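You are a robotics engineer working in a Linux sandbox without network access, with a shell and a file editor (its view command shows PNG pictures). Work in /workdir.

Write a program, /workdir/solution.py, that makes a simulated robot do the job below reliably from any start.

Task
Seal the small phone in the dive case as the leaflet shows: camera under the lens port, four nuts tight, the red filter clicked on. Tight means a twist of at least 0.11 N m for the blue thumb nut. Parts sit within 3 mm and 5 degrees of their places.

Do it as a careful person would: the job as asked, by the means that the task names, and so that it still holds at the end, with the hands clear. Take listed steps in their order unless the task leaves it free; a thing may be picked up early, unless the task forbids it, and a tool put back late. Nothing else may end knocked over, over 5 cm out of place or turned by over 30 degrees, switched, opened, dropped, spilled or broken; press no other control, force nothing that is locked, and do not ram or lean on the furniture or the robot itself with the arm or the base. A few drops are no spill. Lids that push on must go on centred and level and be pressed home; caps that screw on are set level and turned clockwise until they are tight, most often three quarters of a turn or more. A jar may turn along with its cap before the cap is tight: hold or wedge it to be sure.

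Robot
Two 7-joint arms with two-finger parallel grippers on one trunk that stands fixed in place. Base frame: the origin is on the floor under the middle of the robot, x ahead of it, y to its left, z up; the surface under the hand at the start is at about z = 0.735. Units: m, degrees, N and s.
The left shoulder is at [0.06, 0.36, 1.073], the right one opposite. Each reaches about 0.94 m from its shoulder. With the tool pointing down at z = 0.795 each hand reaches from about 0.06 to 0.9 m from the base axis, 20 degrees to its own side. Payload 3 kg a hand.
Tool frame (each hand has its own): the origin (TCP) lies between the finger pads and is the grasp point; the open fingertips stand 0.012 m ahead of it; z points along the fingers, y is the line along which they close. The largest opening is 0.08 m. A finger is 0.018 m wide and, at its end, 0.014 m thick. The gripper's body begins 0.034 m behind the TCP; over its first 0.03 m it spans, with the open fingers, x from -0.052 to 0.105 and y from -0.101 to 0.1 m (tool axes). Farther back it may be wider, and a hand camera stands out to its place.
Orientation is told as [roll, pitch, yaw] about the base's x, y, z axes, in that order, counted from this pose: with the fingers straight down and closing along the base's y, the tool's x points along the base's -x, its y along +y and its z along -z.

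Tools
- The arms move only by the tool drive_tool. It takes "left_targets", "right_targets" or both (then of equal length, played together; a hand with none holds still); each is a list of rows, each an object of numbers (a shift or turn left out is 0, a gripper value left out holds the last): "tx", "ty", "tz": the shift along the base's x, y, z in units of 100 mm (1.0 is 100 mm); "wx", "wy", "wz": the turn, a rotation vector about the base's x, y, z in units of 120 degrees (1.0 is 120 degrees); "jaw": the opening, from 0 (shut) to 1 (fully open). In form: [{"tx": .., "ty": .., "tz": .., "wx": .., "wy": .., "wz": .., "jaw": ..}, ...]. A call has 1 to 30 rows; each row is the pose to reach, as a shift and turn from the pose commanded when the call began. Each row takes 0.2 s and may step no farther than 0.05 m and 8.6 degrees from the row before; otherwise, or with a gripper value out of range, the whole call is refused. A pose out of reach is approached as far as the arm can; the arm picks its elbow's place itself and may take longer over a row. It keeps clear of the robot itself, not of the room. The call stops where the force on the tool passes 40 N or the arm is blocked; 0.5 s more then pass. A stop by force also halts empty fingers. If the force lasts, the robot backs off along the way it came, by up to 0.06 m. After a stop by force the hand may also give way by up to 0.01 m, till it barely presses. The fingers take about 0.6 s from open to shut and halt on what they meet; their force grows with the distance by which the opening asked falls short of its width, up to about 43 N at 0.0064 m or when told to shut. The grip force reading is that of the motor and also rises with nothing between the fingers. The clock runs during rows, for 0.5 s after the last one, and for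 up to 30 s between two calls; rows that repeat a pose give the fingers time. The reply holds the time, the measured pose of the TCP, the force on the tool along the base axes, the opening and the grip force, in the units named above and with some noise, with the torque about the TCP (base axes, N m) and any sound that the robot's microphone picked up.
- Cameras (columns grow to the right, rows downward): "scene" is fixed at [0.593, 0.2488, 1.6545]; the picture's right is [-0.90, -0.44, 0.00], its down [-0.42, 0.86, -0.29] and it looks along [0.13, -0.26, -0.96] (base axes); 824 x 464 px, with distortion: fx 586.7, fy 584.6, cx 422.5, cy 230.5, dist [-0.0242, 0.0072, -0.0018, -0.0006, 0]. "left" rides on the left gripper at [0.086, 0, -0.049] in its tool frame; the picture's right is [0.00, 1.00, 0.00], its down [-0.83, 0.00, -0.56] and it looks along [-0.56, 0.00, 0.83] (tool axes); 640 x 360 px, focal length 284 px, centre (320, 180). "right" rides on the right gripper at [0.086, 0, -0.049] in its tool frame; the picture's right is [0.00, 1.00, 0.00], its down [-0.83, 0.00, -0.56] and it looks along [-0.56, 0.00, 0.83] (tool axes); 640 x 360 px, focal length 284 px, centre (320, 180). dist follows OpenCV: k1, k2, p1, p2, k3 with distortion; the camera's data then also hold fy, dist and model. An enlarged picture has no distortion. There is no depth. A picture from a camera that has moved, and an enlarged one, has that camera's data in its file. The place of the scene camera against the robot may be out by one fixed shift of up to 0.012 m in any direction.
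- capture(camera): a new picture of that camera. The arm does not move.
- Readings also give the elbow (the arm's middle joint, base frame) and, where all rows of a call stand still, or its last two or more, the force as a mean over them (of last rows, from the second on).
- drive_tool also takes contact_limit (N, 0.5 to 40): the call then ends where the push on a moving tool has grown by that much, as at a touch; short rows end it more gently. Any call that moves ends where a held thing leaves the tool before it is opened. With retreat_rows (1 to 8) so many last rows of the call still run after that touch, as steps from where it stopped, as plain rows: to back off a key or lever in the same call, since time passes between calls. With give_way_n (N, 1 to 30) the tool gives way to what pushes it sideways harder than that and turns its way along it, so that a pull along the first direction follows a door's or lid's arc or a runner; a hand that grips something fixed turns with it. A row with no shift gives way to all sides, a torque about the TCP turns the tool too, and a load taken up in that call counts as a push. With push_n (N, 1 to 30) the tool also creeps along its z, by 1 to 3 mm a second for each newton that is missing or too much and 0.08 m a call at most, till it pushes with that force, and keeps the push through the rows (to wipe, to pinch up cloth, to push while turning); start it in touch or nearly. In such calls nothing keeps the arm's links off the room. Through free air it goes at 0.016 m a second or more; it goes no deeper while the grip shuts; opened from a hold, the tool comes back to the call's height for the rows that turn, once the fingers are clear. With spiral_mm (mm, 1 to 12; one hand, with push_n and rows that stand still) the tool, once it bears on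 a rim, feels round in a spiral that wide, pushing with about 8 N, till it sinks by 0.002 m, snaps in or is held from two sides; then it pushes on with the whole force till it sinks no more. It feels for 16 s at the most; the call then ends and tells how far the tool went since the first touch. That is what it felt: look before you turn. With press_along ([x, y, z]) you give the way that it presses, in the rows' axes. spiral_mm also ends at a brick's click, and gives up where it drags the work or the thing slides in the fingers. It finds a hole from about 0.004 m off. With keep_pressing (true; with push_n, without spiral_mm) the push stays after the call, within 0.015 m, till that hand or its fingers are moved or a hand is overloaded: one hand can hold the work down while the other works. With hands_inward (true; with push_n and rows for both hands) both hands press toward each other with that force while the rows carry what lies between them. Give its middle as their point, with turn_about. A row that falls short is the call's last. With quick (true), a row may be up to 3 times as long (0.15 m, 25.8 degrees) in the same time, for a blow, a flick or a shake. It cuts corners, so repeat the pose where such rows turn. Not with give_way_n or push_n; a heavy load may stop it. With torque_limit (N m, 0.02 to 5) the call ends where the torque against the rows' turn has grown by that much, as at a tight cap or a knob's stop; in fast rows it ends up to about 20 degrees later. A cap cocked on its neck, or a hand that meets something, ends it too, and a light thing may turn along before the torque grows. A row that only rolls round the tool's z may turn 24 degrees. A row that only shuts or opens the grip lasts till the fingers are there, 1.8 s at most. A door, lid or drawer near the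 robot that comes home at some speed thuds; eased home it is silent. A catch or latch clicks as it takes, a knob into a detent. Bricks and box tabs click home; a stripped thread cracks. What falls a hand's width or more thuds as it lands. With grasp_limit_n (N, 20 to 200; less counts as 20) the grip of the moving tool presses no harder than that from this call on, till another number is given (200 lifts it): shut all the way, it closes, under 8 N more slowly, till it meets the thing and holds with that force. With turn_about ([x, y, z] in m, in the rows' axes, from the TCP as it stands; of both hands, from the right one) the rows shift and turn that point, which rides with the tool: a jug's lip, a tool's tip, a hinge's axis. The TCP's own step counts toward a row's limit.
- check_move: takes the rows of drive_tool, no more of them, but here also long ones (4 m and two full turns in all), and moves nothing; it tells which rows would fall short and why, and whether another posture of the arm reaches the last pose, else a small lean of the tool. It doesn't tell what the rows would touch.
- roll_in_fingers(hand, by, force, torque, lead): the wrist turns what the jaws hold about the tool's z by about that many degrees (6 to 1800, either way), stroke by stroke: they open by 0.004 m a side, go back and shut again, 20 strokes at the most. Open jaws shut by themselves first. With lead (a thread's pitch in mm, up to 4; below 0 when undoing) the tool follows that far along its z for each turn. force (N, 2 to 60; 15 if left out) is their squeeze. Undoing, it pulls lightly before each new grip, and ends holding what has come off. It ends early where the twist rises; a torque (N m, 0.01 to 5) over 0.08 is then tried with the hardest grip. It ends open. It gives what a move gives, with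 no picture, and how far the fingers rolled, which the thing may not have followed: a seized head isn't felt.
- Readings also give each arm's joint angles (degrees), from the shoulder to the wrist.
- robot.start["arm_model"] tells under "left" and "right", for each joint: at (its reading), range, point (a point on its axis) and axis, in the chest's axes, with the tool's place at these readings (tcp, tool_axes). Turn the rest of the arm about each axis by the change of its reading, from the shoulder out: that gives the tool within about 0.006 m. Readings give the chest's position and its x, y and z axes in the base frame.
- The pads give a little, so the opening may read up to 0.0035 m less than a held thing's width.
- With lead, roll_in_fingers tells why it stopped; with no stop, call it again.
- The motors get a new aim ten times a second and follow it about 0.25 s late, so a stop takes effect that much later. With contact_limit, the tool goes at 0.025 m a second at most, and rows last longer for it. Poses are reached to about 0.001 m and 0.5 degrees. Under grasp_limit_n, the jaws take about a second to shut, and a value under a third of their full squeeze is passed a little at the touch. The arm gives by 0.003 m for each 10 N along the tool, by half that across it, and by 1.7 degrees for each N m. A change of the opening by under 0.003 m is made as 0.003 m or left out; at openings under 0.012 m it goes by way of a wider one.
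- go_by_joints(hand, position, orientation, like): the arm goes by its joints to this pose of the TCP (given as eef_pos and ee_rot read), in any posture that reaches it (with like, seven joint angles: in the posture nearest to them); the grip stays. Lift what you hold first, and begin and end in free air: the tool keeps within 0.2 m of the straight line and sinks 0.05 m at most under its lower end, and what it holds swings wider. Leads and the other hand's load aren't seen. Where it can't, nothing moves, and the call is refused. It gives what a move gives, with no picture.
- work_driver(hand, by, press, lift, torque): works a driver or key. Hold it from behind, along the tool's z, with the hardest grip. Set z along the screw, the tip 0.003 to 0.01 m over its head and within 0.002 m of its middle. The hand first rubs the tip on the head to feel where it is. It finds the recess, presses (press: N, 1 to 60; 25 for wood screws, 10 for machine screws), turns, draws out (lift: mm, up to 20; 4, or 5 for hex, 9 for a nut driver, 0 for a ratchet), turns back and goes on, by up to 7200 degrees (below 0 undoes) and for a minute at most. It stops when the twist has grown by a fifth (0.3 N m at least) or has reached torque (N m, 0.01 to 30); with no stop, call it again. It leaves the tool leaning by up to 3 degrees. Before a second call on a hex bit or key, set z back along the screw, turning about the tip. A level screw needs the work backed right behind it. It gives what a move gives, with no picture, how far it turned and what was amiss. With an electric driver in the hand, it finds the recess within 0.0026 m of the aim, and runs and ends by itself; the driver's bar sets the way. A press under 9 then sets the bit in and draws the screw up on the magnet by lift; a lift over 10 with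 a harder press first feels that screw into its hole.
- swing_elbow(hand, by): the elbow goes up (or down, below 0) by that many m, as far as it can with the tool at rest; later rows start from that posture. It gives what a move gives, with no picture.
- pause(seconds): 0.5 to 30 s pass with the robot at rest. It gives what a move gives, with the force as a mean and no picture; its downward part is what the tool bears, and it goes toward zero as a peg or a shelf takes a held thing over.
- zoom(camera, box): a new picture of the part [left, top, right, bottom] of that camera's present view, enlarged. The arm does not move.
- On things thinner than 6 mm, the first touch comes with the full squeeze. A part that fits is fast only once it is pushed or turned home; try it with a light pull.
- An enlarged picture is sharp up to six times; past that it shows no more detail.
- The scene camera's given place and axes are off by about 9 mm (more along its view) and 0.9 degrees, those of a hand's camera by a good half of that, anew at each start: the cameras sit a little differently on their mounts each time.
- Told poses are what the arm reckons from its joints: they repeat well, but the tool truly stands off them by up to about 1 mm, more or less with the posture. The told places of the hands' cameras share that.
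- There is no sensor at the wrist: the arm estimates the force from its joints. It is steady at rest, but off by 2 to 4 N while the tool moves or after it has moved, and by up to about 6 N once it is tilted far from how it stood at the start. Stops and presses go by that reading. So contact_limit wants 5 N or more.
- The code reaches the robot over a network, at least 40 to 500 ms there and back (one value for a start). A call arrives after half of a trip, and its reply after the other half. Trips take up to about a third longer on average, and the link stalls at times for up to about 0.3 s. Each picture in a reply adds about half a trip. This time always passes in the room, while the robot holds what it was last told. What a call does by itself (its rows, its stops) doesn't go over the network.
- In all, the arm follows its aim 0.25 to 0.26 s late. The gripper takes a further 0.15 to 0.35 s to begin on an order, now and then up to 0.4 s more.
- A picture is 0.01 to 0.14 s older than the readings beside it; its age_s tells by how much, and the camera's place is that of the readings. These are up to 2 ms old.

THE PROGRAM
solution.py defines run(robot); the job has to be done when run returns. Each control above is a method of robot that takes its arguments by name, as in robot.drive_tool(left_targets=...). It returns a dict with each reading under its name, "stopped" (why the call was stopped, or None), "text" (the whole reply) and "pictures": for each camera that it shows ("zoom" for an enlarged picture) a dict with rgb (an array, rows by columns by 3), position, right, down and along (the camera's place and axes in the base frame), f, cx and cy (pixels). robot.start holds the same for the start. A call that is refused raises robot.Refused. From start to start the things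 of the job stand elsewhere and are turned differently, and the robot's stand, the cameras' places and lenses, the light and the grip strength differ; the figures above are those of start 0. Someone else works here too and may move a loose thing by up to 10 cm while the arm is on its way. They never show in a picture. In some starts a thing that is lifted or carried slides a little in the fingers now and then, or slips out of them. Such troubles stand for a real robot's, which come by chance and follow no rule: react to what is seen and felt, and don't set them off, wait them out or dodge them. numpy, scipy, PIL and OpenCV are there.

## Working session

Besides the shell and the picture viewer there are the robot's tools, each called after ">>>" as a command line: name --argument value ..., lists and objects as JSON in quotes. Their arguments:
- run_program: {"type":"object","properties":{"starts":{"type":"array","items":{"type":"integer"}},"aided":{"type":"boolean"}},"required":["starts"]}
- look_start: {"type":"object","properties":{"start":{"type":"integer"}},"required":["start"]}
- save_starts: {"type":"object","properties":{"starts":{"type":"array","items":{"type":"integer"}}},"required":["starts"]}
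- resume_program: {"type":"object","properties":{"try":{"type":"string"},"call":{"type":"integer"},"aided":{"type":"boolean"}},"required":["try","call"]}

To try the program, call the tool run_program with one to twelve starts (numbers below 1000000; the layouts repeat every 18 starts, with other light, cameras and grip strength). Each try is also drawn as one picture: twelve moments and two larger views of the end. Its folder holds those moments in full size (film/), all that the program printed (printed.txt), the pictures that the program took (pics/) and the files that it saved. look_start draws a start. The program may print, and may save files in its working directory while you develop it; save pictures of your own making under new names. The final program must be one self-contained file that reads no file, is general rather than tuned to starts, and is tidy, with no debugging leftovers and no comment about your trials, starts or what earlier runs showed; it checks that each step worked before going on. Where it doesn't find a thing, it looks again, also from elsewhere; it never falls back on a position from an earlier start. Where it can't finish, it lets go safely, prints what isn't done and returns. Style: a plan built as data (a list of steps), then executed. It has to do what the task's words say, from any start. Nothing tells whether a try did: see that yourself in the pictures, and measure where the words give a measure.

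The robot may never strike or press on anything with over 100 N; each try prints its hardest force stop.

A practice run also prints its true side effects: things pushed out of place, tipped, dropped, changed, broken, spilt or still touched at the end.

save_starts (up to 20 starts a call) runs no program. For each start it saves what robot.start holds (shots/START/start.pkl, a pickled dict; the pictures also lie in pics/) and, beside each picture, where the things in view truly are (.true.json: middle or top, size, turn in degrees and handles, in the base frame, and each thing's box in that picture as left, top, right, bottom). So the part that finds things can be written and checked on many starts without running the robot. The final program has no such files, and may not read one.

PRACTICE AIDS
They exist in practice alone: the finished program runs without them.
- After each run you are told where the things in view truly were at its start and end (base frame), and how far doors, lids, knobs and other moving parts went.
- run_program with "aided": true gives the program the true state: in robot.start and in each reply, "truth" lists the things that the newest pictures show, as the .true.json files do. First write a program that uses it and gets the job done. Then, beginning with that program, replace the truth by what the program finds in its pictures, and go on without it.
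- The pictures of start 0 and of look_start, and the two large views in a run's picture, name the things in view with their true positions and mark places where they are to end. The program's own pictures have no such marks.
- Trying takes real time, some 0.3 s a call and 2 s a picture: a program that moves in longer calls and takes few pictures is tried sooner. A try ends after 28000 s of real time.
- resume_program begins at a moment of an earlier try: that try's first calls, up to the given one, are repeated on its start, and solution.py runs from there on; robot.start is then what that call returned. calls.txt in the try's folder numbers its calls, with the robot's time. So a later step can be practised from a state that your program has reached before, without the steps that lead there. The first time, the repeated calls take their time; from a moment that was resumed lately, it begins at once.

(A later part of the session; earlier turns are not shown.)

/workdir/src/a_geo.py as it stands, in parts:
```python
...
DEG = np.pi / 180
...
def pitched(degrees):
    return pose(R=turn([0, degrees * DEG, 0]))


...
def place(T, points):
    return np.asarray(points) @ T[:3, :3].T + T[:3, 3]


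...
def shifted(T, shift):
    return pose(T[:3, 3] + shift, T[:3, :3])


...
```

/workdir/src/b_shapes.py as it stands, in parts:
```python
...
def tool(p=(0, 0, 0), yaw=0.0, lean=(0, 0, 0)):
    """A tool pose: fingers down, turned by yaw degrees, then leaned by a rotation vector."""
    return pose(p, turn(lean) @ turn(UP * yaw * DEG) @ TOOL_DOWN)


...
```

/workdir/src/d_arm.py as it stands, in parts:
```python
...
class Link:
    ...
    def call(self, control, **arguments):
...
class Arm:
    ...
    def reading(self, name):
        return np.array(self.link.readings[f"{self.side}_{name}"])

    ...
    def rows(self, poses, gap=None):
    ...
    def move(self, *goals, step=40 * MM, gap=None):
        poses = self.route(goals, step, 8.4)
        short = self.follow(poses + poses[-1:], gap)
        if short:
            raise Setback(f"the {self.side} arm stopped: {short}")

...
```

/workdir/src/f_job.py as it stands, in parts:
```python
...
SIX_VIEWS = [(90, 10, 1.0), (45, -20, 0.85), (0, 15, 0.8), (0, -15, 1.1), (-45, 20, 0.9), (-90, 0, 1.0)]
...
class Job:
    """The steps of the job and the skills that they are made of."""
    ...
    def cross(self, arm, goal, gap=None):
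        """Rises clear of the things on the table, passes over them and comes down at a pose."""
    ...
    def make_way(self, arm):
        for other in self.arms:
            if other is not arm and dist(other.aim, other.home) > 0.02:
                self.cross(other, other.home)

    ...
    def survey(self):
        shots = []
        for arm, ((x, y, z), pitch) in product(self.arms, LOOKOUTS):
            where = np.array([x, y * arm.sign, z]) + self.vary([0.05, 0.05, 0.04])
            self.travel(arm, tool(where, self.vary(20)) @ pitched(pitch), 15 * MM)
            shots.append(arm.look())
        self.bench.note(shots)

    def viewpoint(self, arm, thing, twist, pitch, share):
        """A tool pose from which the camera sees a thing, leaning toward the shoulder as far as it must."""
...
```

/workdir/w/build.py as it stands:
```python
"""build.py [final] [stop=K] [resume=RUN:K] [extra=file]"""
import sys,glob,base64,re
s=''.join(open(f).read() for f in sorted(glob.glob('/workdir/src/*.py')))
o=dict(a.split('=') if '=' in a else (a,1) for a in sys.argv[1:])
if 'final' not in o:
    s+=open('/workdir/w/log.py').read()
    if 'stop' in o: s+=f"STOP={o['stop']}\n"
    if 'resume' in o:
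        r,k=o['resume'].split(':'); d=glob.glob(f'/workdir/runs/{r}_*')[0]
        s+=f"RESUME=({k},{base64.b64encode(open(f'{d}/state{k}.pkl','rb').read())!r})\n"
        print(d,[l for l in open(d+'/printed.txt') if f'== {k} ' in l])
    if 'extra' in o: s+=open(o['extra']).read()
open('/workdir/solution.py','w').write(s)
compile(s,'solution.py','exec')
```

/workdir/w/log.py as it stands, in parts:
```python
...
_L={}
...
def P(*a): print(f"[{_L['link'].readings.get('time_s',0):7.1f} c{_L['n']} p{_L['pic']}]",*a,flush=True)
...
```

```bash
cd /workdir; cut -c1-200 runs/022_start3/printed.txt | sed -n '1,400p' | grep -v "check:" | awk '/== 13/{f=1} f' | head -120
```

```text
[  960.5 c411 p119] == 13 set nut 4 on its stud  (real 450 s, table 734.9)
[  969.0 c417 p121]   fit nut q 0.95 [773.9  14.5 747. ] yaw 90.7 tilt 2.5 | d [ 0.1 -0.3  0.6] 
[  972.4 c421 p122]   fit nut q 0.99 [773.9  14.7 747. ] yaw 91.0 tilt 0.0 | d [ 0.1  0.2 -0. ] 
[  977.0 c423 p122]    feel left 16.0 short 0.0 F [ 0.1 -1.1  3. ] gap 0.0302
[  980.0 c425 p122]   grasp nut left cost 5.6 final False lean 23 yaw -29 stretch 0.652 open 30 gap 16.1 grip 27.1 held [ 4.5  0.  10.3] 23
[  984.1 c428 p122]    drive_tool ['stopped in row 8 (left hand): the held thing left the tool; the commanded pose is now the measured one']
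Setback at 'set nut 4 on its stud': the nut slipped out of the fingers
[ 1005.5 c443 p128]   board q 0.99
[ 1005.5 c443 p128]   board [639.3 -96.  734.9] yaw 0.1 tilt 0.0 | housing [403.  -7.]; phone [404.  -7.]; lid [404.  -7.]; nut [478.  28.]; nut [328. -41.]; nut [332.  35.]; nut [689.  56.]; filter [
[ 1015.6 c450 p130]   fit housing q 0.80 [402.3  -6.  734. ] yaw -3.1 tilt 0.1 | d [-0.9  1.  -1.3] 
[ 1027.7 c457 p132]   fit nut q 0.97 [689.2  55.5 746.7] yaw 80.5 tilt 2.3 | d [ 0.1 -0.2  0.3] 
[ 1033.6 c461 p133]   fit nut q 0.99 [688.7  55.5 746.7] yaw 82.2 tilt 0.0 | d [-0.4 -0.1  0. ] 
[ 1038.1 c463 p133]    feel left 16.0 short 0.0 F [2.2 0.  2.1] gap 0.03
[ 1041.3 c465 p133]   grasp nut left cost -0.4 final True lean 0 yaw -130 stretch 0.621 open 30 gap 17.3 grip 26.7 held [0.2 0.  9.1] 0
[ 1045.1 c468 p134]   fit nut q 1.00 [473.  -48.  810.8] yaw -153.0 tilt 1.0 | d [ 0.1 -0.2  0.5] 
[ 1045.1 c469 p135]   fit housing q 0.72 [402.7  -7.2 735.1] yaw -2.7 tilt 0.2 | d [ 0.4 -1.2  1.1] 
[ 1049.8 c471 p135]    feel left 10.5 short 1.7 F [ 2.4 -0.7  2.4] gap 0.0173
[ 1059.9 c481 p139]   fit housing q 0.81 [403.1  -7.  735.4] yaw -2.7 tilt 0.1 | d [0.4 0.2 0.3] 
[ 1059.9 c481 p139]   fit nut q 0.99 [474.2 -48.4 766.6] yaw 51.6 tilt 2.6 | d [0.5 0.2 0.2] 
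[ 1059.9 c481 p139]   measured nut [ 73.  -38.1  31.3] yaw 54.3 tilt 2.6
[ 1059.9 c481 p139] == 14 screw nut 4 down  (real 489 s, table 734.9)
[ 1069.5 c485 p140]   fit housing q 0.76 [402.7  -5.9 734.5] yaw -2.9 tilt 0.1 | d [-0.4  1.1 -0.9] 
[ 1075.0 c488 p140]    feel right 14.0 short 0.0 F [0.5 0.4 1.1] gap 0.0283
[ 1116.1 c489 p140]    roll_in_fingers ['fingers rolled: 760.0', 'strokes: 5']
[ 1124.5 c493 p141]   fit housing q 0.73 [402.8  -6.7 734.4] yaw -3.7 tilt 0.2 | d [ 0.2 -0.7 -0. ] 
[ 1129.0 c495 p141]    feel right 14.0 short 0.0 F [-0.8  1.   0.8] gap 0.0283
[ 1178.0 c496 p141]    roll_in_fingers ['fingers rolled: 760.0', 'strokes: 7']
[ 1186.4 c500 p142]   fit housing q 0.73 [403.   -8.1 734.6] yaw -4.7 tilt 0.2 | d [ 0.2 -1.4  0.2] 
[ 1190.9 c502 p142]    feel right 14.0 short 0.0 F [0.6 0.7 0.6] gap 0.0264
[ 1236.5 c503 p142]    roll_in_fingers ['fingers rolled: 624.0', 'strokes: 6', 'stopped: the twist at the wrist rose to the torque asked for']
[ 1244.9 c512 p146]   fit housing q 0.89 [402.4  -9.3 733.8] yaw -5.8 tilt 0.3 | d [-0.6 -1.2 -0.8] 
[ 1244.9 c512 p146]   fit nut q 0.97 [471.2 -54.4 759.9] yaw 102.5 tilt 3.0 | d [-1.4 -2.5 -1.3] 
[ 1244.9 c512 p146]   measured nut [ 72.9 -38.   26.1] yaw 108.3 tilt 3.0
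[ 1244.9 c512 p146] == 15 tighten nuts 1 and 2  (real 570 s, table 734.9)
[ 1254.3 c516 p147]   fit housing q 0.70 [403.3 -11.1 734.9] yaw -5.6 tilt 0.1 | d [ 0.8 -1.8  1.1] 
[ 1263.4 c520 p148]   fit housing q 0.78 [402.3 -10.1 734.6] yaw -5.8 tilt 0.1 | d [-0.9  1.  -0.3] 
[ 1267.9 c522 p148]    feel right 14.0 short 0.0 F [0.5 0.3 0.2] gap 0.0274
[ 1279.2 c527 p148]    feel left 14.0 short 0.0 F [ 2.5 -1.1  1.8] gap 0.0283
[ 1296.2 c530 p148]    roll_in_fingers ['fingers rolled: 25.0', 'strokes: 2', 'stopped: the twist at the wrist rose to the torque asked for']
[ 1305.5 c532 p148]    roll_in_fingers ['fingers rolled: 45.0', 'strokes: 1']
[ 1320.0 c534 p148]    roll_in_fingers ['fingers rolled: 1.0', 'strokes: 2', 'stopped: the twist at the wrist rose to the torque asked for']
[ 1333.8 c536 p148]    roll_in_fingers ['fingers rolled: 2.0', 'strokes: 2', 'stopped: the twist at the wrist rose to the torque asked for']
[ 1348.3 c539 p148]    roll_in_fingers ['fingers rolled: 2.0', 'strokes: 2', 'stopped: the twist at the wrist rose to the torque asked for']
[ 1365.8 c543 p148]    roll_in_fingers ['fingers rolled: 2.0', 'strokes: 2', 'stopped: the twist at the wrist rose to the torque asked for']
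[ 1380.3 c545 p148]    roll_in_fingers ['fingers rolled: 19.0', 'strokes: 2', 'stopped: the twist at the wrist rose to the torque asked for']
[ 1397.5 c548 p148]    roll_in_fingers ['fingers rolled: 29.0', 'strokes: 2', 'stopped: the twist at the wrist rose to the torque asked for']
[ 1414.1 c550 p148]    roll_in_fingers ['fingers rolled: 45.0', 'strokes: 2']
[ 1427.9 c552 p148]    roll_in_fingers ['fingers rolled: 1.0', 'strokes: 2', 'stopped: the twist at the wrist rose to the torque asked for']
[ 1436.7 c557 p148] == 16 tighten nuts 3 and 4  (real 653 s, table 734.9)
[ 1444.1 c560 p149]   fit housing q 0.78 [403.2 -11.8 735.3] yaw -6.5 tilt 0.0 | d [ 0.9 -1.8  0.6] 
[ 1453.4 c564 p150]   fit housing q 0.79 [402.1 -10.9 734.6] yaw -6.8 tilt 0.1 | d [-1.1  0.9 -0.7] 
[ 1459.0 c567 p150]    feel right 14.0 short 0.0 F [0.3 0.6 0.1] gap 0.0281
[ 1463.7 c569 p150]    drive_tool ['left hand out of reach, approached as far as the arm can: row 4 (row 4: the arm would meet the other arm; short by 0.01 m and 0.0 ']
Setback at 'tighten nuts 3 and 4': the left arm stopped: out of reach
[ 1490.0 c586 p156]   board q 1.00
[ 1490.0 c586 p156]   board [639.4 -95.9 734.9] yaw -0.0 tilt 0.0 | housing [402. -11.]; phone [402. -11.]; lid [403. -10.]; nut [479.  18.]; nut [325. -40.]; nut [334.  36.]; nut [470. -57.]; filter 
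[ 1500.9 c593 p158]   fit housing q 0.86 [401.9 -10.9 734.2] yaw -6.8 tilt 0.4 | d [-0.2 -0.  -0.4] 
[ 1508.2 c596 p159]   fit housing q 0.78 [403.2 -12.1 735.3] yaw -6.5 tilt 0.0 | d [ 1.3 -1.2  1.1] 
[ 1517.8 c600 p160]   fit housing q 0.75 [402.1 -10.9 734.6] yaw -6.7 tilt 0.2 | d [-1.1  1.2 -0.7] 
[ 1522.3 c602 p160]    feel right 14.0 short 0.0 F [0.1 0.1 0.1] gap 0.0281
[ 1526.7 c604 p160]    drive_tool ['left hand out of reach, approached as far as the arm can: row 4 (row 4: the arm would meet the other arm; short by 0.034 m and 0.0']
Setback at 'tighten nuts 3 and 4': the left arm stopped: out of reach
[ 1554.2 c621 p166]   board q 1.00
[ 1554.2 c621 p166]   board [639.3 -96.  734.9] yaw -0.0 tilt 0.0 | housing [402. -11.]; phone [402. -11.]; lid [403. -10.]; nut [479.  18.]; nut [325. -40.]; nut [334.  36.]; nut [470. -57.]; filter 
[ 1564.4 c628 p168]   fit housing q 0.83 [401.9 -11.  734.1] yaw -6.8 tilt 0.2 | d [-0.2 -0.1 -0.4] 
[ 1571.2 c631 p169]   fit housing q 0.77 [403.1 -11.8 735.2] yaw -6.5 tilt 0.0 | d [ 1.3 -0.8  1.1] 
[ 1580.3 c635 p170]   fit housing q 0.74 [402.  -11.  734.5] yaw -6.8 tilt 0.1 | d [-1.1  0.8 -0.7] 
[ 1585.9 c638 p170]    feel right 14.0 short 0.0 F [-0.7  0.1 -0.3] gap 0.0281
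[ 1589.8 c640 p170]    drive_tool ['left hand out of reach, approached as far as the arm can: row 3 (row 3: the arm would meet the other arm; short by 0.015 m and 0.0']
Setback at 'tighten nuts 3 and 4': the left arm stopped: out of reach
[ 1616.4 c657 p176]   board q 1.00
[ 1616.4 c657 p176]   board [639.5 -95.8 734.9] yaw 0.0 tilt 0.0 | housing [402. -11.]; phone [402. -11.]; lid [403. -11.]; nut [479.  18.]; nut [325. -40.]; nut [334.  36.]; nut [470. -57.]; filter [
[ 1627.3 c664 p178]   fit housing q 0.83 [401.8 -11.1 733.9] yaw -6.8 tilt 0.1 | d [-0.3 -0.1 -0.6] 
[ 1634.0 c667 p179]   fit housing q 0.76 [403.1 -11.7 735.2] yaw -6.5 tilt 0.1 | d [ 1.4 -0.6  1.4] 
[ 1643.0 c671 p180]   fit housing q 0.74 [402.  -10.9 734.3] yaw -6.8 tilt 0.1 | d [-1.1  0.8 -0.9] 
[ 1647.5 c673 p180]    feel right 14.0 short 0.0 F [-0.2 -0.3  0. ] gap 0.0281
[ 1651.7 c675 p180]    drive_tool ['left hand out of reach, approached as far as the arm can: row 3 (row 3: the arm would meet the other arm; short by 0.027 m and 0.0']
Setback at 'tighten nuts 3 and 4': the left arm stopped: out of reach
[ 1678.0 c692 p186]   board q 0.99
[ 1678.0 c692 p186]   board [639.4 -95.8 734.9] yaw -0.0 tilt 0.0 | housing [402. -11.]; phone [402. -11.]; lid [403. -10.]; nut [479.  18.]; nut [325. -40.]; nut [334.  36.]; nut [470. -57.]; filter 
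[ 1689.1 c699 p188]   fit housing q 0.84 [401.9 -11.1 734.2] yaw -6.8 tilt 0.2 | d [-0.1 -0.2 -0.1] 
[ 1695.8 c702 p189]   fit housing q 0.75 [403.3 -12.1 735.3] yaw -6.6 tilt 0.1 | d [ 1.4 -1.   1.2] 
[ 1704.9 c706 p190]   fit housing q 0.77 [402.2 -11.  734.5] yaw -6.8 tilt 0.1 | d [-1.1  1.1 -0.8] 
[ 1710.4 c709 p190]    feel right 14.0 short 0.0 F [-0.4  0.1  0.1] gap 0.0281
[ 1719.8 c714 p190]    feel left 14.0 short 0.0 F [ 2.6 -0.8  2.4] gap 0.0281
[ 1736.2 c718 p190]    roll_in_fingers ['fingers rolled: 10.0', 'strokes: 2', 'stopped: the twist at the wrist rose to the torque asked for']
[ 1744.8 c720 p190]    roll_in_fingers ['fingers rolled: 45.0', 'strokes: 1']
[ 1759.7 c722 p190]    roll_in_fingers ['fingers rolled: 2.0', 'strokes: 2', 'stopped: the twist at the wrist rose to the torque asked for']
[ 1773.4 c724 p190]    roll_in_fingers ['fingers rolled: 2.0', 'strokes: 2', 'stopped: the twist at the wrist rose to the torque asked for']
[ 1787.3 c726 p190]    roll_in_fingers ['fingers rolled: 2.0', 'strokes: 2', 'stopped: the twist at the wrist rose to the torque asked for']
[ 1804.2 c730 p190]    roll_in_fingers ['fingers rolled: 10.0', 'strokes: 2', 'stopped: the twist at the wrist rose to the torque asked for']
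[ 1819.3 c733 p190]    roll_in_fingers ['fingers rolled: 10.0', 'strokes: 2', 'stopped: the twist at the wrist rose to the torque asked for']
[ 1833.4 c735 p190]    roll_in_fingers ['fingers rolled: 10.0', 'strokes: 2', 'stopped: the twist at the wrist rose to the torque asked for']
[ 1847.6 c737 p190]    roll_in_fingers ['fingers rolled: 11.0', 'strokes: 2', 'stopped: the twist at the wrist rose to the torque asked for']
[ 1862.0 c739 p190]    roll_in_fingers ['fingers rolled: 11.0', 'strokes: 2', 'stopped: the twist at the wrist rose to the torque asked for']
[ 1869.8 c744 p190] == 17 set the filter on the port  (real 822 s, table 734.9)
[ 1882.3 c752 p192]   fit filter q 0.82 [736.9 139.4 747.9] yaw 81.6 tilt 1.1 | d [-0.3 -0.5  0.5] 
[ 1885.4 c756 p193]   fit filter q 0.79 [736.7 139.5 747.9] yaw 83.1 tilt 0.0 | d [-0.1  0.1 -0. ] 
[ 1889.9 c758 p193]    feel left 16.0 short 0.0 F [ 2.2 -1.1  1.5] gap 0.0473
[ 1893.5 c760 p193]   grasp filter left cost 0.0 final True lean 0 yaw -8 stretch 0.633 open 47 gap 34.3 grip 26.9 held [0.2 0.  8.7] 0
[ 1901.1 c764 p194]   fit filter q 0.88 [445.5 -15.7 810.5] yaw 173.6 tilt 0.5 | d [-1.3 -0.4 -0.2] 
[ 1901.1 c765 p195]   fit housing q 0.83 [402.9 -11.4 735.5] yaw -7.1 tilt 0.1 | d [ 0.7 -0.4  0.9] 
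[ 1906.6 c768 p195]    feel left 12.0 short 7.1 F [1.6 0.8 0.4] gap 0.0341
[ 1908.6 c769 p195]    press 8 {} moved [-0.7 -0.4 -5.5] 
[ 1919.0 c779 p199]   fit housing q 0.86 [403.4 -12.  735.3] yaw -7.2 tilt 0.4 | d [ 0.5 -0.6 -0.2] 
[ 1919.0 c779 p199]   fit filter q 0.73 [447.3 -17.2 766.1] yaw 59.1 tilt 2.4 | d [ 0.2 -0.7 -0.7] 
[ 1919.0 c779 p199]   measured filter [44.3  0.4 30.8] yaw 66.3 tilt 2.4
[ 1919.0 c779 p199] == 18 click the filter on  (real 843 s, table 734.9)
[ 1926.4 c782 p200]   fit housing q 0.83 [402.4 -10.4 733.8] yaw -7.4 tilt 0.2 | d [-0.9  1.5 -1.5] 
[ 1931.6 c785 p200]    feel right 10.0 short 5.8 F [0.2 0.6 1.1] gap 0.0
[ 1933.6 c786 p200]    press 15 {} moved [ 0.9  0.1 -0.9] 
[ 1935.7 c787 p200]    drive_tool ['heard: snap']
[ 1935.7 c787 p200]    press 20 {} moved [-0.3 -0.3 -0.7] snap
[ 1944.0 c796 p204]   fit housing q 0.78 [402.7 -10.3 734. ] yaw -7.3 tilt 0.1 | d [0.3 0.1 0.2] 
[ 1944.0 c796 p204]   fit filter q 0.80 [447.  -16.1 763.2] yaw 151.0 tilt 0.8 | d [ 0.6 -0.2 -1.4] 
[ 1944.0 c796 p204]   measured filter [44.6 -0.  29.2] yaw 158.4 tilt 0.8
[ 1944.0 c796 p204] == 19 draw the hands back  (real 853 s, table 734.9)
Done: the phone is sealed in, four nuts are tight and the filter is clicked on.
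[ 1949.1 c798 p204] end real 854 s
```

View /workdir/runs/022_start3/film.png

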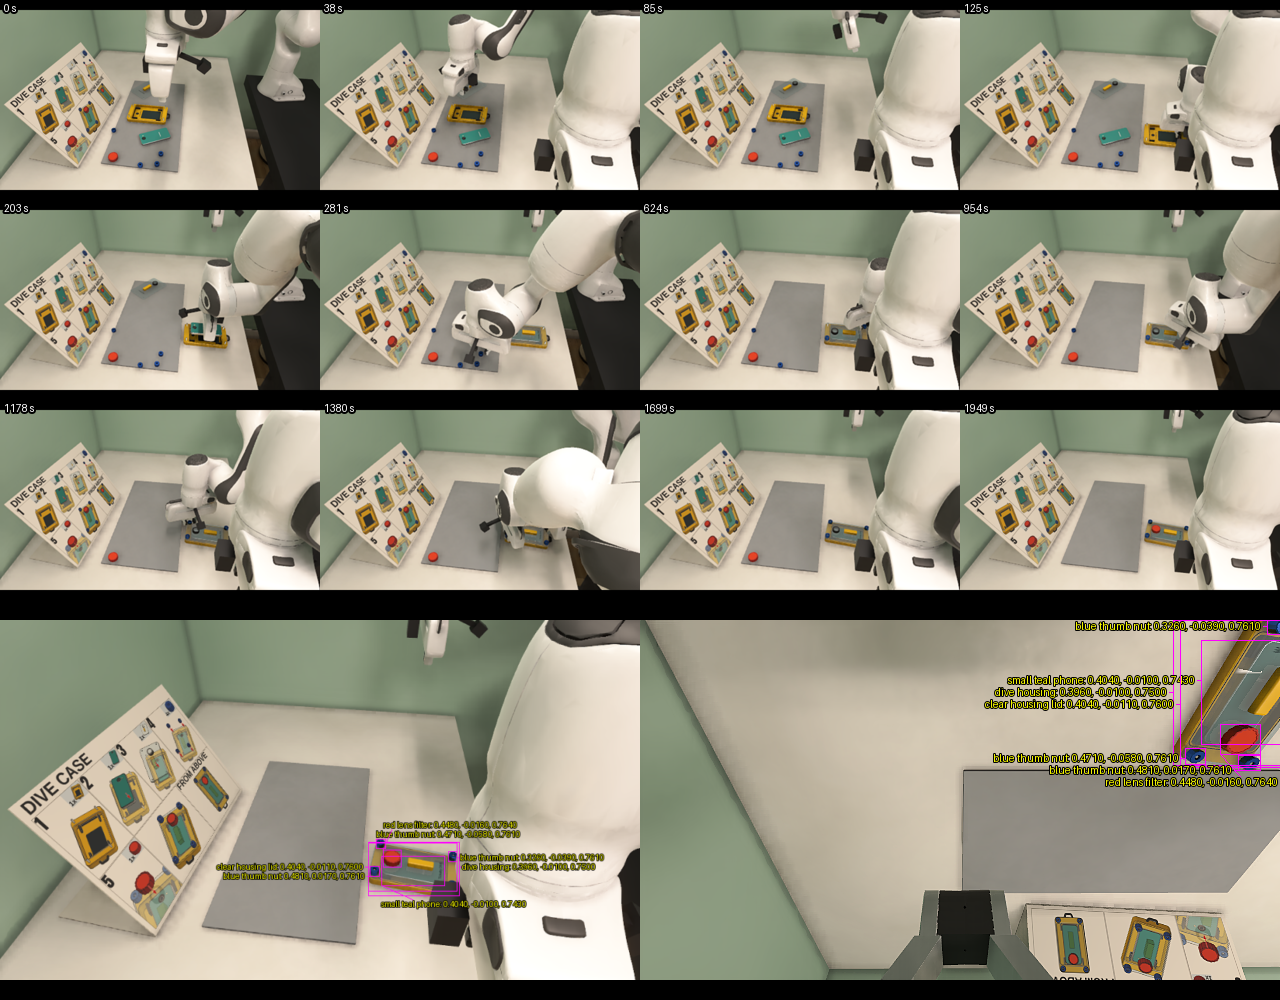

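```bash
cd /workdir; cut -c1-230 runs/022_start1/printed.txt | awk '/== 13/{f=1} f' | awk '/check:/{c++; if(c>6) next} !/check:/{c=0} {print}' | head -70; tail -12 runs/022_start1/calls.txt | cut -c1-300
```

```text
[  970.0 c391 p109] == 13 set nut 4 on its stud  (real 451 s, table 734.9)
[  986.0 c400 p111]   fit nut q 0.81 [888.2  56.1 743.3] yaw -85.8 tilt 84.9 | d [ 3.1 -0.4 -3. ] 
[  986.0 c401 p111]    check: left hand would fall short: row 4, 5, 6, 7, 8 (row 4: joint 1, 2 at its end (1 is at the shoulder); short by 0.004 m and 8.0 degrees; another posture of the arm reaches the last pose)
[  986.0 c402 p111]    check: left hand would fall short: row 4, 5, 6, 7, 8 (row 4: joint 1, 2 at its end (1 is at the shoulder); short by 0.004 m and 8.0 degrees; another posture of the arm reaches the last pose)
[  986.0 c403 p111]    check: left hand would fall short: row 4, 5, 6, 7, 8 (row 4: joint 1, 2 at its end (1 is at the shoulder); short by 0.004 m and 8.0 degrees; another posture of the arm reaches the last pose)
Setback at 'set nut 4 on its stud': no hand can grasp the nut
[ 1011.1 c418 p117]   board q 0.97
[ 1011.1 c418 p117]   board [740.8 -46.2 734.9] yaw 0.7 tilt 0.0 | housing [466. -55.]; phone [467. -55.]; lid [467. -55.]; nut [540. -19.]; nut [392. -91.]; nut [394. -15.]; nut [886.  56.]; filter [641. 218.]
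[ 1020.5 c424 p119]   fit housing q 0.84 [466.6 -54.7 734. ] yaw -1.5 tilt 0.1 | d [0.3 0.5 0.2] 
[ 1032.8 c432 p121]   fit nut q 0.92 [887.8  56.1 743.3] yaw -95.5 tilt 89.8 | d [ 2.2  0.5 -3.1] 
[ 1032.8 c433 p121]    check: left hand would fall short: row 5, 6, 7 (row 5: joint 1, 2 at its end (1 is at the shoulder); short by 0.007 m and 11.0 degrees; another posture of the arm reaches the last pose)
[ 1032.8 c434 p121]    check: left hand would fall short: row 5, 6, 7 (row 5: joint 1, 2 at its end (1 is at the shoulder); short by 0.007 m and 7.0 degrees; another posture of the arm reaches the last pose)
[ 1032.8 c435 p121]    check: left hand would fall short: row 5, 6, 7 (row 5: joint 1, 2 at its end (1 is at the shoulder); short by 0.007 m and 11.0 degrees; another posture of the arm reaches the last pose)
[ 1032.8 c436 p121]    check: left hand would fall short: row 5, 6, 7 (row 5: joint 1, 2 at its end (1 is at the shoulder); short by 0.007 m and 7.0 degrees; another posture of the arm reaches the last pose)
[ 1032.8 c437 p121]    check: left hand would fall short: row 5, 6, 7 (row 5: joint 1, 2 at its end (1 is at the shoulder); short by 0.007 m and 11.0 degrees; another posture of the arm reaches the last pose)
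[ 1032.8 c438 p121]    check: left hand would fall short: row 5, 6, 7 (row 5: joint 1, 2 at its end (1 is at the shoulder); short by 0.007 m and 7.0 degrees; another posture of the arm reaches the last pose)
Setback at 'set nut 4 on its stud': no hand can grasp the nut
[ 1056.9 c453 p127]   board q 0.95
[ 1056.9 c453 p127]   board [740.9 -46.3 734.9] yaw 0.7 tilt 0.0 | housing [467. -55.]; phone [467. -55.]; lid [467. -54.]; nut [541. -19.]; nut [393. -91.]; nut [395. -15.]; nut [886.  56.]; filter [642. 217.]
[ 1070.2 c461 p129]   fit housing q 0.83 [466.5 -54.8 734.2] yaw -1.5 tilt 0.2 | d [-0.1 -0.1  0.2] 
[ 1083.1 c469 p131]   fit nut q 0.89 [887.9  56.1 743.3] yaw -97.5 tilt 90.0 | d [ 2.4  0.2 -3. ] 
[ 1083.1 c470 p131]    check: left hand would fall short: row 4, 5, 6, 7 (row 4: joint 1, 2 at its end (1 is at the shoulder); short by 0.005 m and 10.0 degrees; another posture of the arm reaches the last pose)
[ 1083.1 c471 p131]    check: left hand would fall short: row 4, 5, 6, 7 (row 4: joint 1, 2 at its end (1 is at the shoulder); short by 0.005 m and 10.0 degrees; another posture of the arm reaches the last pose)
[ 1083.1 c472 p131]    check: left hand would fall short: row 4, 5, 6, 7 (row 4: joint 1, 2 at its end (1 is at the shoulder); short by 0.005 m and 10.0 degrees; another posture of the arm reaches the last pose)
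[ 1083.1 c473 p131]    check: left hand would fall short: row 4, 5, 6, 7 (row 4: joint 1, 2 at its end (1 is at the shoulder); short by 0.005 m and 10.0 degrees; another posture of the arm reaches the last pose)
[ 1083.1 c474 p131]    check: left hand would fall short: row 4, 5, 6, 7 (row 4: joint 1, 2 at its end (1 is at the shoulder); short by 0.005 m and 10.0 degrees; another posture of the arm reaches the last pose)
[ 1083.1 c475 p131]    check: left hand would fall short: row 4, 5, 6, 7 (row 4: joint 1, 2 at its end (1 is at the shoulder); short by 0.005 m and 10.0 degrees; another posture of the arm reaches the last pose)
Setback at 'set nut 4 on its stud': no hand can grasp the nut
[ 1108.9 c490 p137]   board q 0.96
[ 1108.9 c490 p137]   board [741.  -45.8 734.9] yaw 0.6 tilt 0.0 | housing [466. -55.]; phone [467. -55.]; lid [467. -54.]; nut [541. -19.]; nut [393. -91.]; nut [394. -15.]; nut [885.  56.]; filter [642. 217.]
[ 1120.5 c497 p139]   fit housing q 0.86 [466.3 -55.  734.1] yaw -1.5 tilt 0.1 | d [-0.2 -0.2 -0.1] 
[ 1134.2 c505 p141]   fit nut q 0.86 [887.6  56.5 743.6] yaw -95.5 tilt 89.6 | d [ 2.1  0.  -2.7] 
[ 1134.2 c506 p141]    check: left hand would fall short: row 5, 6, 7, 8 (row 5: joint 1, 2 at its end (1 is at the shoulder); short by 0.008 m and 23.0 degrees; another posture of the arm reaches the last pose)
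[ 1134.2 c507 p141]    check: left hand would fall short: row 5, 6, 7, 8 (row 5: joint 1, 2 at its end (1 is at the shoulder); short by 0.004 m and 9.0 degrees; another posture of the arm reaches the last pose)
[ 1134.2 c508 p141]    check: left hand would fall short: row 5, 6, 7, 8 (row 5: joint 1, 2 at its end (1 is at the shoulder); short by 0.003 m and 6.0 degrees; another posture of the arm reaches the last pose)
[ 1134.2 c509 p141]    check: left hand would fall short: row 5, 6, 7, 8 (row 5: joint 1, 2 at its end (1 is at the shoulder); short by 0.004 m and 9.0 degrees; another posture of the arm reaches the last pose)
[ 1134.2 c510 p141]    check: left hand would fall short: row 5, 6, 7, 8 (row 5: joint 1, 2 at its end (1 is at the shoulder); short by 0.003 m and 6.0 degrees; another posture of the arm reaches the last pose)
[ 1134.2 c511 p141]    check: left hand would fall short: row 5, 6, 7, 8 (row 5: joint 1, 2 at its end (1 is at the shoulder); short by 0.008 m and 23.0 degrees; another posture of the arm reaches the last pose)
Setback at 'set nut 4 on its stud': no hand can grasp the nut
[ 1160.9 c529 p147]   board q 0.97
[ 1160.9 c529 p147]   board [740.9 -46.1 734.9] yaw 0.7 tilt 0.0 | housing [466. -55.]; phone [467. -55.]; lid [466. -55.]; nut [540. -19.]; nut [392. -91.]; nut [394. -15.]; nut [885.  56.]; filter [641. 217.]
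[ 1170.2 c535 p149]   fit housing q 0.80 [466.3 -54.9 734. ] yaw -1.6 tilt 0.1 | d [ 0.   0.1 -0.1] 
[ 1174.0 c536 p149]    drive_tool ['stopped in row 8 (right hand): the arm was blocked (forearm on something outside); the commanded pose is now the measured one']
Setback at 'set nut 4 on its stud': the right arm stopped: stopped in row 8 (right hand): the arm was blocked (forearm on something outside); the commanded pose is now the measured one
[ 1176.3 c538 p149]    drive_tool ['stopped in row 3 (right hand): the arm was blocked; the commanded pose is now the measured one']
The hands are not clear: the right arm stopped: stopped in row 3 (right hand): the arm was blocked; the commanded pose is now the measured one
Not done: set nut 4 on its stud; screw nut 4 down; tighten nuts 1 and 2; tighten nuts 3 and 4; set the filter on the port; click the filter on; draw the hands back
[ 1176.3 c538 p149] end real 525 s
527 1158.3 s capture
528 1160.9 s drive_tool
529 1161.1 s capture
530 1162.1 s check_move
531 1166.2 s drive_tool
532 1166.5 s zoom
533 1166.8 s check_move
534 1170.2 s drive_tool
535 1170.4 s zoom
536 1174.0 s drive_tool
537 1175.1 s drive_tool
538 1176.3 s drive_tool
```

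```bash
cd /workdir; cut -c1-200 runs/022_start0/printed.txt | grep -v "check:" | grep -E "==|grasp|put|Setback|measured|rolled|stopped|press" | head -90
```

```text
[    0.0 c0 p0] == 0 find the housing  (real 0 s, table 735.0)
[   20.6 c14 p6] == 1 calibrate the cameras  (real 10 s, table 735.0)
[   70.9 c52 p18] == 2 find the parts  (real 34 s, table 734.6)
[   95.0 c66 p24] == 3 bring the housing within reach of both hands  (real 45 s, table 734.6)
Setback at 'bring the housing within reach of both hands': the housing is not seen where it should be
Setback at 'bring the housing within reach of both hands': the housing is not seen where it should be
[  268.4 c160 p51]   grasp housing right cost 5.1 final False lean 8 yaw 87 stretch 0.623 open 33 gap 20.4 grip 43.0 held [  2.8 -72.5  23.5] 8
[  282.9 c167 p51]   put housing [463.3  13.6 734.6] yaw -0.2 tilt 0.0 lean 8
[  295.5 c175 p53] == 4 calibrate the cameras at the place of work  (real 120 s, table 734.6)
[  348.0 c213 p65] == 5 lay the phone in, camera at the port's end  (real 140 s, table 734.4)
[  378.2 c229 p68]   grasp phone left cost 0.3 final True lean 0 yaw -6 stretch 0.602 open 68 gap 55.6 grip 42.7 held [-0.5  0.  13.1] 0
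[  406.8 c248 p74]   measured phone [-0.  -0.5  4.1] yaw 0.0 tilt 0.3
[  406.8 c248 p74] == 6 put the lid on, port over the camera  (real 161 s, table 734.4)
[  435.9 c263 p77]   grasp lid right cost 0.9 final True lean 0 yaw 176 stretch 0.603 open 28 gap 15.4 grip 43.3 held [ 2.5  0.  19.4] 0
[  459.6 c280 p83]   measured lid [ 0.7 -0.2 15.7] yaw -0.5 tilt 1.4
[  459.6 c280 p83] == 7 set nut 1 on its stud  (real 180 s, table 734.4)
[  486.0 c295 p86]   grasp nut left cost 0.0 final True lean 0 yaw 6 stretch 0.489 open 30 gap 16.0 grip 42.9 held [-0.2  0.   8.3] 0
[  510.3 c312 p92]   measured nut [73.1 38.  31.2] yaw 70.5 tilt 2.0
[  510.3 c312 p92] == 8 screw nut 1 down  (real 207 s, table 734.4)
[  568.3 c318 p93]    roll_in_fingers ['fingers rolled: 760.0', 'strokes: 6']
[  624.8 c325 p94]    roll_in_fingers ['fingers rolled: 760.0', 'strokes: 5']
[  686.1 c332 p95]    roll_in_fingers ['fingers rolled: 615.0', 'strokes: 6', 'stopped: the twist at the wrist rose to the torque asked for']
[  694.8 c341 p99]   measured nut [73.3 37.8 26.6] yaw 34.8 tilt 0.9
[  694.8 c341 p99] == 9 set nut 2 on its stud  (real 302 s, table 734.4)
[  717.6 c355 p102]   grasp nut left cost 0.0 final True lean 0 yaw -56 stretch 0.567 open 30 gap 16.8 grip 43.2 held [-0.4  0.   8.5] 0
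[  742.6 c372 p108]   measured nut [-73.  -38.   31.2] yaw 47.5 tilt 2.4
[  742.6 c372 p108] == 10 screw nut 2 down  (real 323 s, table 734.4)
[  810.6 c380 p109]    roll_in_fingers ['fingers rolled: 760.0', 'strokes: 7']
[  867.0 c387 p110]    roll_in_fingers ['fingers rolled: 760.0', 'strokes: 5']
[  928.1 c394 p111]    roll_in_fingers ['fingers rolled: 624.0', 'strokes: 6', 'stopped: the twist at the wrist rose to the torque asked for']
[  938.0 c403 p115]   measured nut [-72.9 -37.8  27. ] yaw 95.1 tilt 2.0
[  938.0 c403 p115] == 11 set nut 3 on its stud  (real 412 s, table 734.4)
[  968.3 c419 p118]   grasp nut left cost 3.6 final True lean 42 yaw 81 stretch 0.535 open 30 gap 16.6 grip 43.3 held [-0.2  0.  11.4] 0
[  983.2 c427 p120]    press 8 {} moved [-0.3 -0.3 -3.1] 
[  996.5 c437 p124]   measured nut [-72.8  38.3  31.3] yaw -32.3 tilt 1.0
[  996.5 c437 p124] == 12 screw nut 3 down  (real 433 s, table 734.4)
[ 1048.0 c443 p125]    roll_in_fingers ['fingers rolled: 760.0', 'strokes: 5']
[ 1105.5 c451 p126]    roll_in_fingers ['fingers rolled: 760.0', 'strokes: 5']
[ 1167.2 c459 p127]    roll_in_fingers ['fingers rolled: 625.0', 'strokes: 6', 'stopped: the twist at the wrist rose to the torque asked for']
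[ 1175.9 c468 p131]   measured nut [-72.9  38.2  26.3] yaw 48.8 tilt 1.9
[ 1175.9 c468 p131] == 13 set nut 4 on its stud  (real 512 s, table 734.4)
[ 1207.1 c489 p134]   grasp nut left cost 7.4 final False lean 38 yaw -176 stretch 0.679 open 30 gap 16.4 grip 42.7 held [-7.   0.   9.1] 38
[ 1227.2 c497 p134]   put nut [549.5 129.2 739.9] yaw -105.2 tilt 0.0 lean 38
[ 1254.5 c513 p137]   grasp nut left cost 0.0 final True lean 0 yaw -137 stretch 0.468 open 30 gap 16.6 grip 43.2 held [-0.3  0.   8.5] 0
[ 1267.0 c521 p139]    press 8 {} moved [-0.3  0.1 -4.3] 
[ 1278.5 c531 p143]   measured nut [ 73.2 -38.2  31.4] yaw 25.4 tilt 1.2
[ 1278.5 c531 p143] == 14 screw nut 4 down  (real 551 s, table 734.4)
[ 1335.4 c538 p144]    roll_in_fingers ['fingers rolled: 760.0', 'strokes: 5']
[ 1392.2 c546 p145]    roll_in_fingers ['fingers rolled: 760.0', 'strokes: 5']
[ 1453.9 c553 p146]    roll_in_fingers ['fingers rolled: 614.0', 'strokes: 6', 'stopped: the twist at the wrist rose to the torque asked for']
[ 1464.1 c562 p150]   measured nut [ 73.1 -38.2  25. ] yaw 39.9 tilt 3.2
[ 1464.1 c562 p150] == 15 tighten nuts 1 and 2  (real 631 s, table 734.4)
[ 1519.1 c580 p152]    roll_in_fingers ['fingers rolled: 19.0', 'strokes: 2', 'stopped: the twist at the wrist rose to the torque asked for']
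[ 1537.6 c582 p152]    roll_in_fingers ['fingers rolled: 45.0', 'strokes: 2']
[ 1553.2 c585 p152]    roll_in_fingers ['fingers rolled: 2.0', 'strokes: 2', 'stopped: the twist at the wrist rose to the torque asked for']
[ 1567.2 c587 p152]    roll_in_fingers ['fingers rolled: 2.0', 'strokes: 2', 'stopped: the twist at the wrist rose to the torque asked for']
[ 1581.1 c589 p152]    roll_in_fingers ['fingers rolled: 2.0', 'strokes: 2', 'stopped: the twist at the wrist rose to the torque asked for']
[ 1600.5 c594 p152]    roll_in_fingers ['fingers rolled: 2.0', 'strokes: 2', 'stopped: the twist at the wrist rose to the torque asked for']
[ 1615.1 c596 p152]    roll_in_fingers ['fingers rolled: 10.0', 'strokes: 2', 'stopped: the twist at the wrist rose to the torque asked for']
[ 1629.7 c598 p152]    roll_in_fingers ['fingers rolled: 10.0', 'strokes: 2', 'stopped: the twist at the wrist rose to the torque asked for']
[ 1645.7 c601 p152]    roll_in_fingers ['fingers rolled: 10.0', 'strokes: 2', 'stopped: the twist at the wrist rose to the torque asked for']
[ 1661.2 c603 p152]    roll_in_fingers ['fingers rolled: 20.0', 'strokes: 2', 'stopped: the twist at the wrist rose to the torque asked for']
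[ 1670.0 c608 p152] == 16 tighten nuts 3 and 4  (real 722 s, table 734.4)
Setback at 'tighten nuts 3 and 4': the left arm stopped: out of reach
Setback at 'tighten nuts 3 and 4': the left arm stopped: out of reach
Setback at 'tighten nuts 3 and 4': the left arm stopped: out of reach
Setback at 'tighten nuts 3 and 4': the left arm stopped: out of reach
Setback at 'tighten nuts 3 and 4': the left arm stopped: out of reach
```

View /workdir/runs/022_start1/film.png

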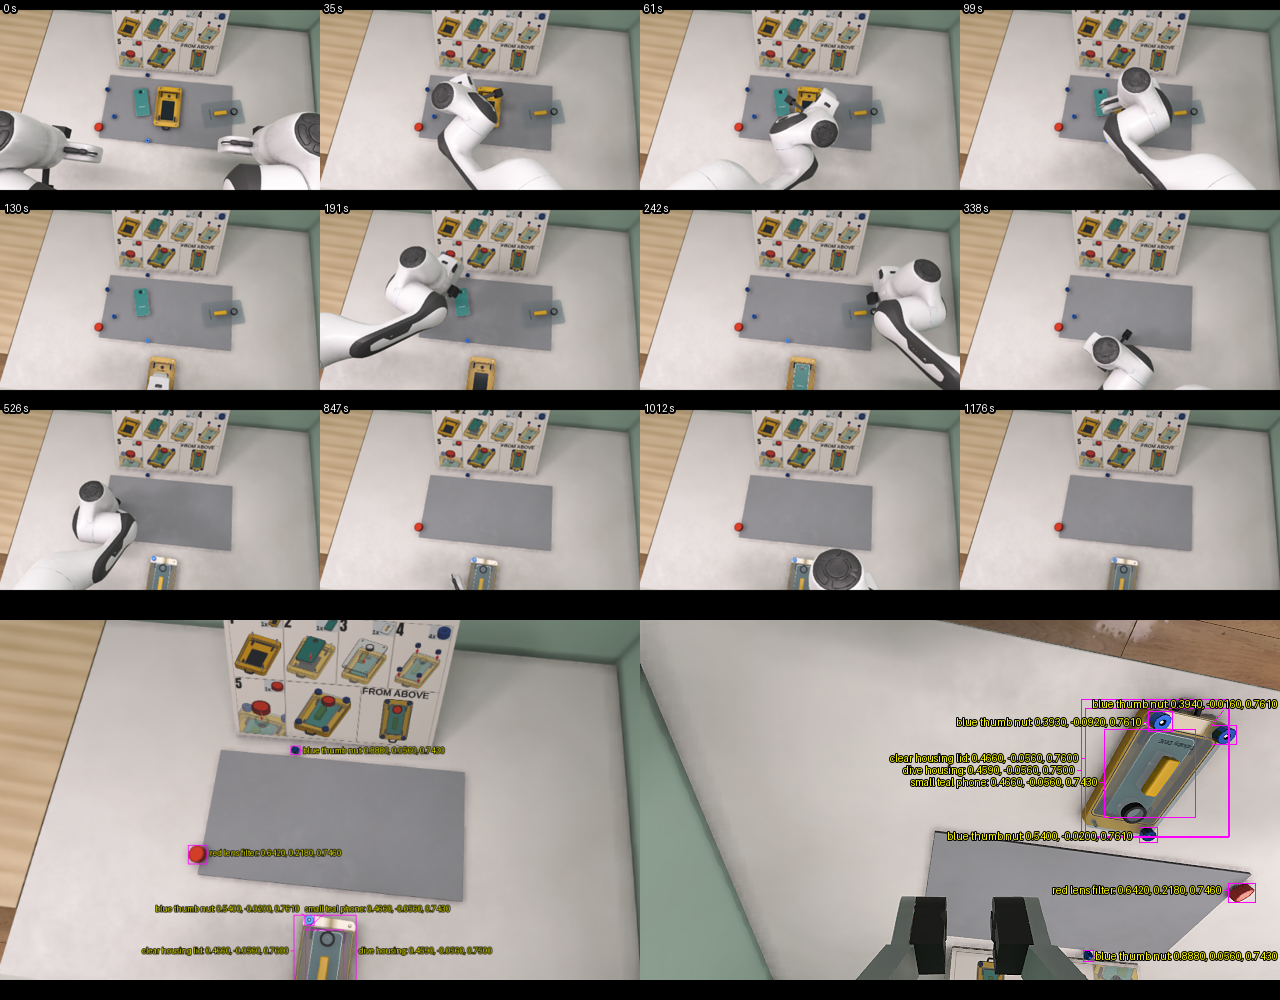

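```bash
cd /workdir; cat > w/x1.py <<'E'

def el(a): return f'{a.side} q {a.reading("joint angles")} elbow {a.reading("elbow")}'
def run(robot):
    _L.update(n=0,pic=0,t0=time.time())
    job=Job(robot); L,R=job.arms; _L['link']=L.link
    print(robot.start['arm_model'])
    job.survey(); P(el(L)); P(el(R))
    case=job.bench.case
    for arm in job.arms:
        job.make_way(arm)
        for v in SIX_VIEWS:
            g=job.viewpoint(arm,case,*v)
            if g is not None: job.cross(arm,g); P(el(arm))
        a=arm.tcp; r=arm.link.call('swing_elbow',hand=arm.side,by=0.3); P('swung',el(arm),((arm.tcp-a)[:3,3]*1e3).round(1),r['text'][:300] if arm is L else '')
    job.make_way(None)
    for cx,cy,d in ((.46,.015,27.5),(.46,.015,-27.5),(.36,-.03,27.5),(.36,-.03,-27.5),(.42,0,62.5),(.42,0,-62.5)):
        u=np.array([np.cos(d*DEG),np.sin(d*DEG),0]); u*=np.sign(u[1]); c=np.array([cx,cy,.735+.06]); yl=np.arctan2(u[1],u[0])/DEG+180
        for ll,lr in ((0,0),(20,0),(0,20)):
            gl=tool(c+u*.25,yl)@pitched(-ll); gr=tool(c-u*.0823,yl+180)@pitched(-lr)
            try:
                L.move(gl); R.move(gr)
                for a in (L,R): a.link.call('swing_elbow',hand=a.side,by=0.3)
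                t=L.link.robot.check_move(**L.rows([shifted(gl,-u*k*.01) for k in range(1,29)]))['text']
                P(cx,d,ll,lr,'wrist out',round((place(gl,[0,0,-.2])-gl[:3,3])@u,3),t[:40],t[t.find('(row'):][:90])
            except Setback as e: P(cx,d,ll,lr,e)
        L.move(shifted(L.aim,[0,.1,.1]),L.home); R.move(R.home)
E
python w/build.py extra=w/x1.py
```

```text
(no output)
```

>>> run_program --starts '[1]'

```text
start 1: the program crashed; ended at 131 s after 79 calls; force stops 0; side effects: none; picture: runs/023_start1/film.png
truly, at the start (base frame, m): dive housing middle [0.749, -0.046, 0.756], turned -89.0 degrees; small teal phone middle [0.764, 0.064, 0.745], turned -75.0 degrees; clear housing lid middle [0.755, -0.268, 0.75], turned -167.0 degrees; blue thumb nut middle [0.691, 0.165, 0.746], turned -104.0 degrees; blue thumb nut middle [0.803, 0.214, 0.746], turned -12.0 degrees; blue thumb nut middle [0.61, 0.018, 0.746], turned 9.0 degrees; blue thumb nut middle [0.888, 0.056, 0.743], turned 82.0 degrees; red lens filter middle [0.642, 0.218, 0.746], turned -156.0 degrees; dive case board middle [0.741, -0.046, 0.738], turned -89.0 degrees
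truly, at the end (base frame, m): dive housing middle [0.749, -0.046, 0.756], turned -89.0 degrees; small teal phone middle [0.764, 0.064, 0.745], turned -75.0 degrees; clear housing lid middle [0.755, -0.268, 0.75], turned -167.0 degrees; blue thumb nut middle [0.691, 0.165, 0.746], turned -104.0 degrees; blue thumb nut middle [0.803, 0.214, 0.746], turned -12.0 degrees; blue thumb nut middle [0.61, 0.018, 0.746], turned 9.0 degrees; blue thumb nut middle [0.888, 0.056, 0.743], turned 82.0 degrees; red lens filter middle [0.642, 0.218, 0.746], turned -156.0 degrees; dive case board middle [0.741, -0.046, 0.738], turned -89.0 degrees
5, 26,  (row 25: the arm would meet the other arm; short by 0.01 m and 0.0 degrees; no clear postu
[   87.2 c52 p6]    swing_elbow ['left hand out of reach, approached as far as the arm can: row 1']
[   88.2 c53 p6]    swing_elbow ['right hand out of reach, approached as far as the arm can: row 1']
[   88.2 c53 p6] 0.46 27.5 20 0 wrist out 0.068 every row is in reach h
[   92.6 c56 p6]    swing_elbow ['left hand out of reach, approached as far as the arm can: row 1']
[   93.6 c57 p6]    swing_elbow ['right hand out of reach, approached as far as the arm can: row 1']
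[   93.6 c57 p6] 0.46 27.5 0 20 wrist out 0.0 every row is in reach h
[  113.5 c63 p6]    swing_elbow ['left hand out of reach, approached as far as the arm can: row 1']
[  114.5 c64 p6]    swing_elbow ['right hand out of reach, approached as far as the arm can: row 1']
[  114.5 c64 p6] 0.46 -27.5 0 0 wrist out 0.0 left hand would fall short: row 13, 14,  (row 13: the arm would meet the other arm; short by 0.009 m and 0.0 degrees; no clear post
[  119.4 c67 p6]    swing_elbow ['left hand out of reach, approached as far as the arm can: row 1']
[  120.4 c68 p6]    swing_elbow ['right hand out of reach, approached as far as the arm can: row 1']
[  120.4 c68 p6] 0.46 -27.5 20 0 wrist out 0.068 left hand would fall short: row 20, 21,  (row 20: the arm would meet the other arm; short by 0.01 m and 0.0 degrees; no clear postu
[  126.8 c71 p6]    swing_elbow ['left hand out of reach, approached as far as the arm can: row 1']
[  127.8 c72 p6]    swing_elbow ['right hand out of reach, approached as far as the arm can: row 1']
[  127.8 c72 p6] 0.46 -27.5 0 20 wrist out 0.0 left hand would fall short: row 20, 21,  (row 20: the arm would meet the other arm; short by 0.011 m and 0.0 degrees; no clear post
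[  130.8 c73 p6]    drive_tool ['left hand out of reach, approached as far as the arm can: row 2 (row 2: joint 4 at its end (1 is at the shoulder); short by 0.009 ']
Traceback (most recent call last):
  File "solution.py", line 1327, in run
    L.move(shifted(L.aim,[0,.1,.1]),L.home); R.move(R.home)
    ~~~~~~^^^^^^^^^^^^^^^^^^^^^^^^^^^^^^^^^
  File "solution.py", line 618, in move
    raise Setback(f"the {self.side} arm stopped: {short}")
<run_path>.Setback: the left arm stopped: out of reach
```

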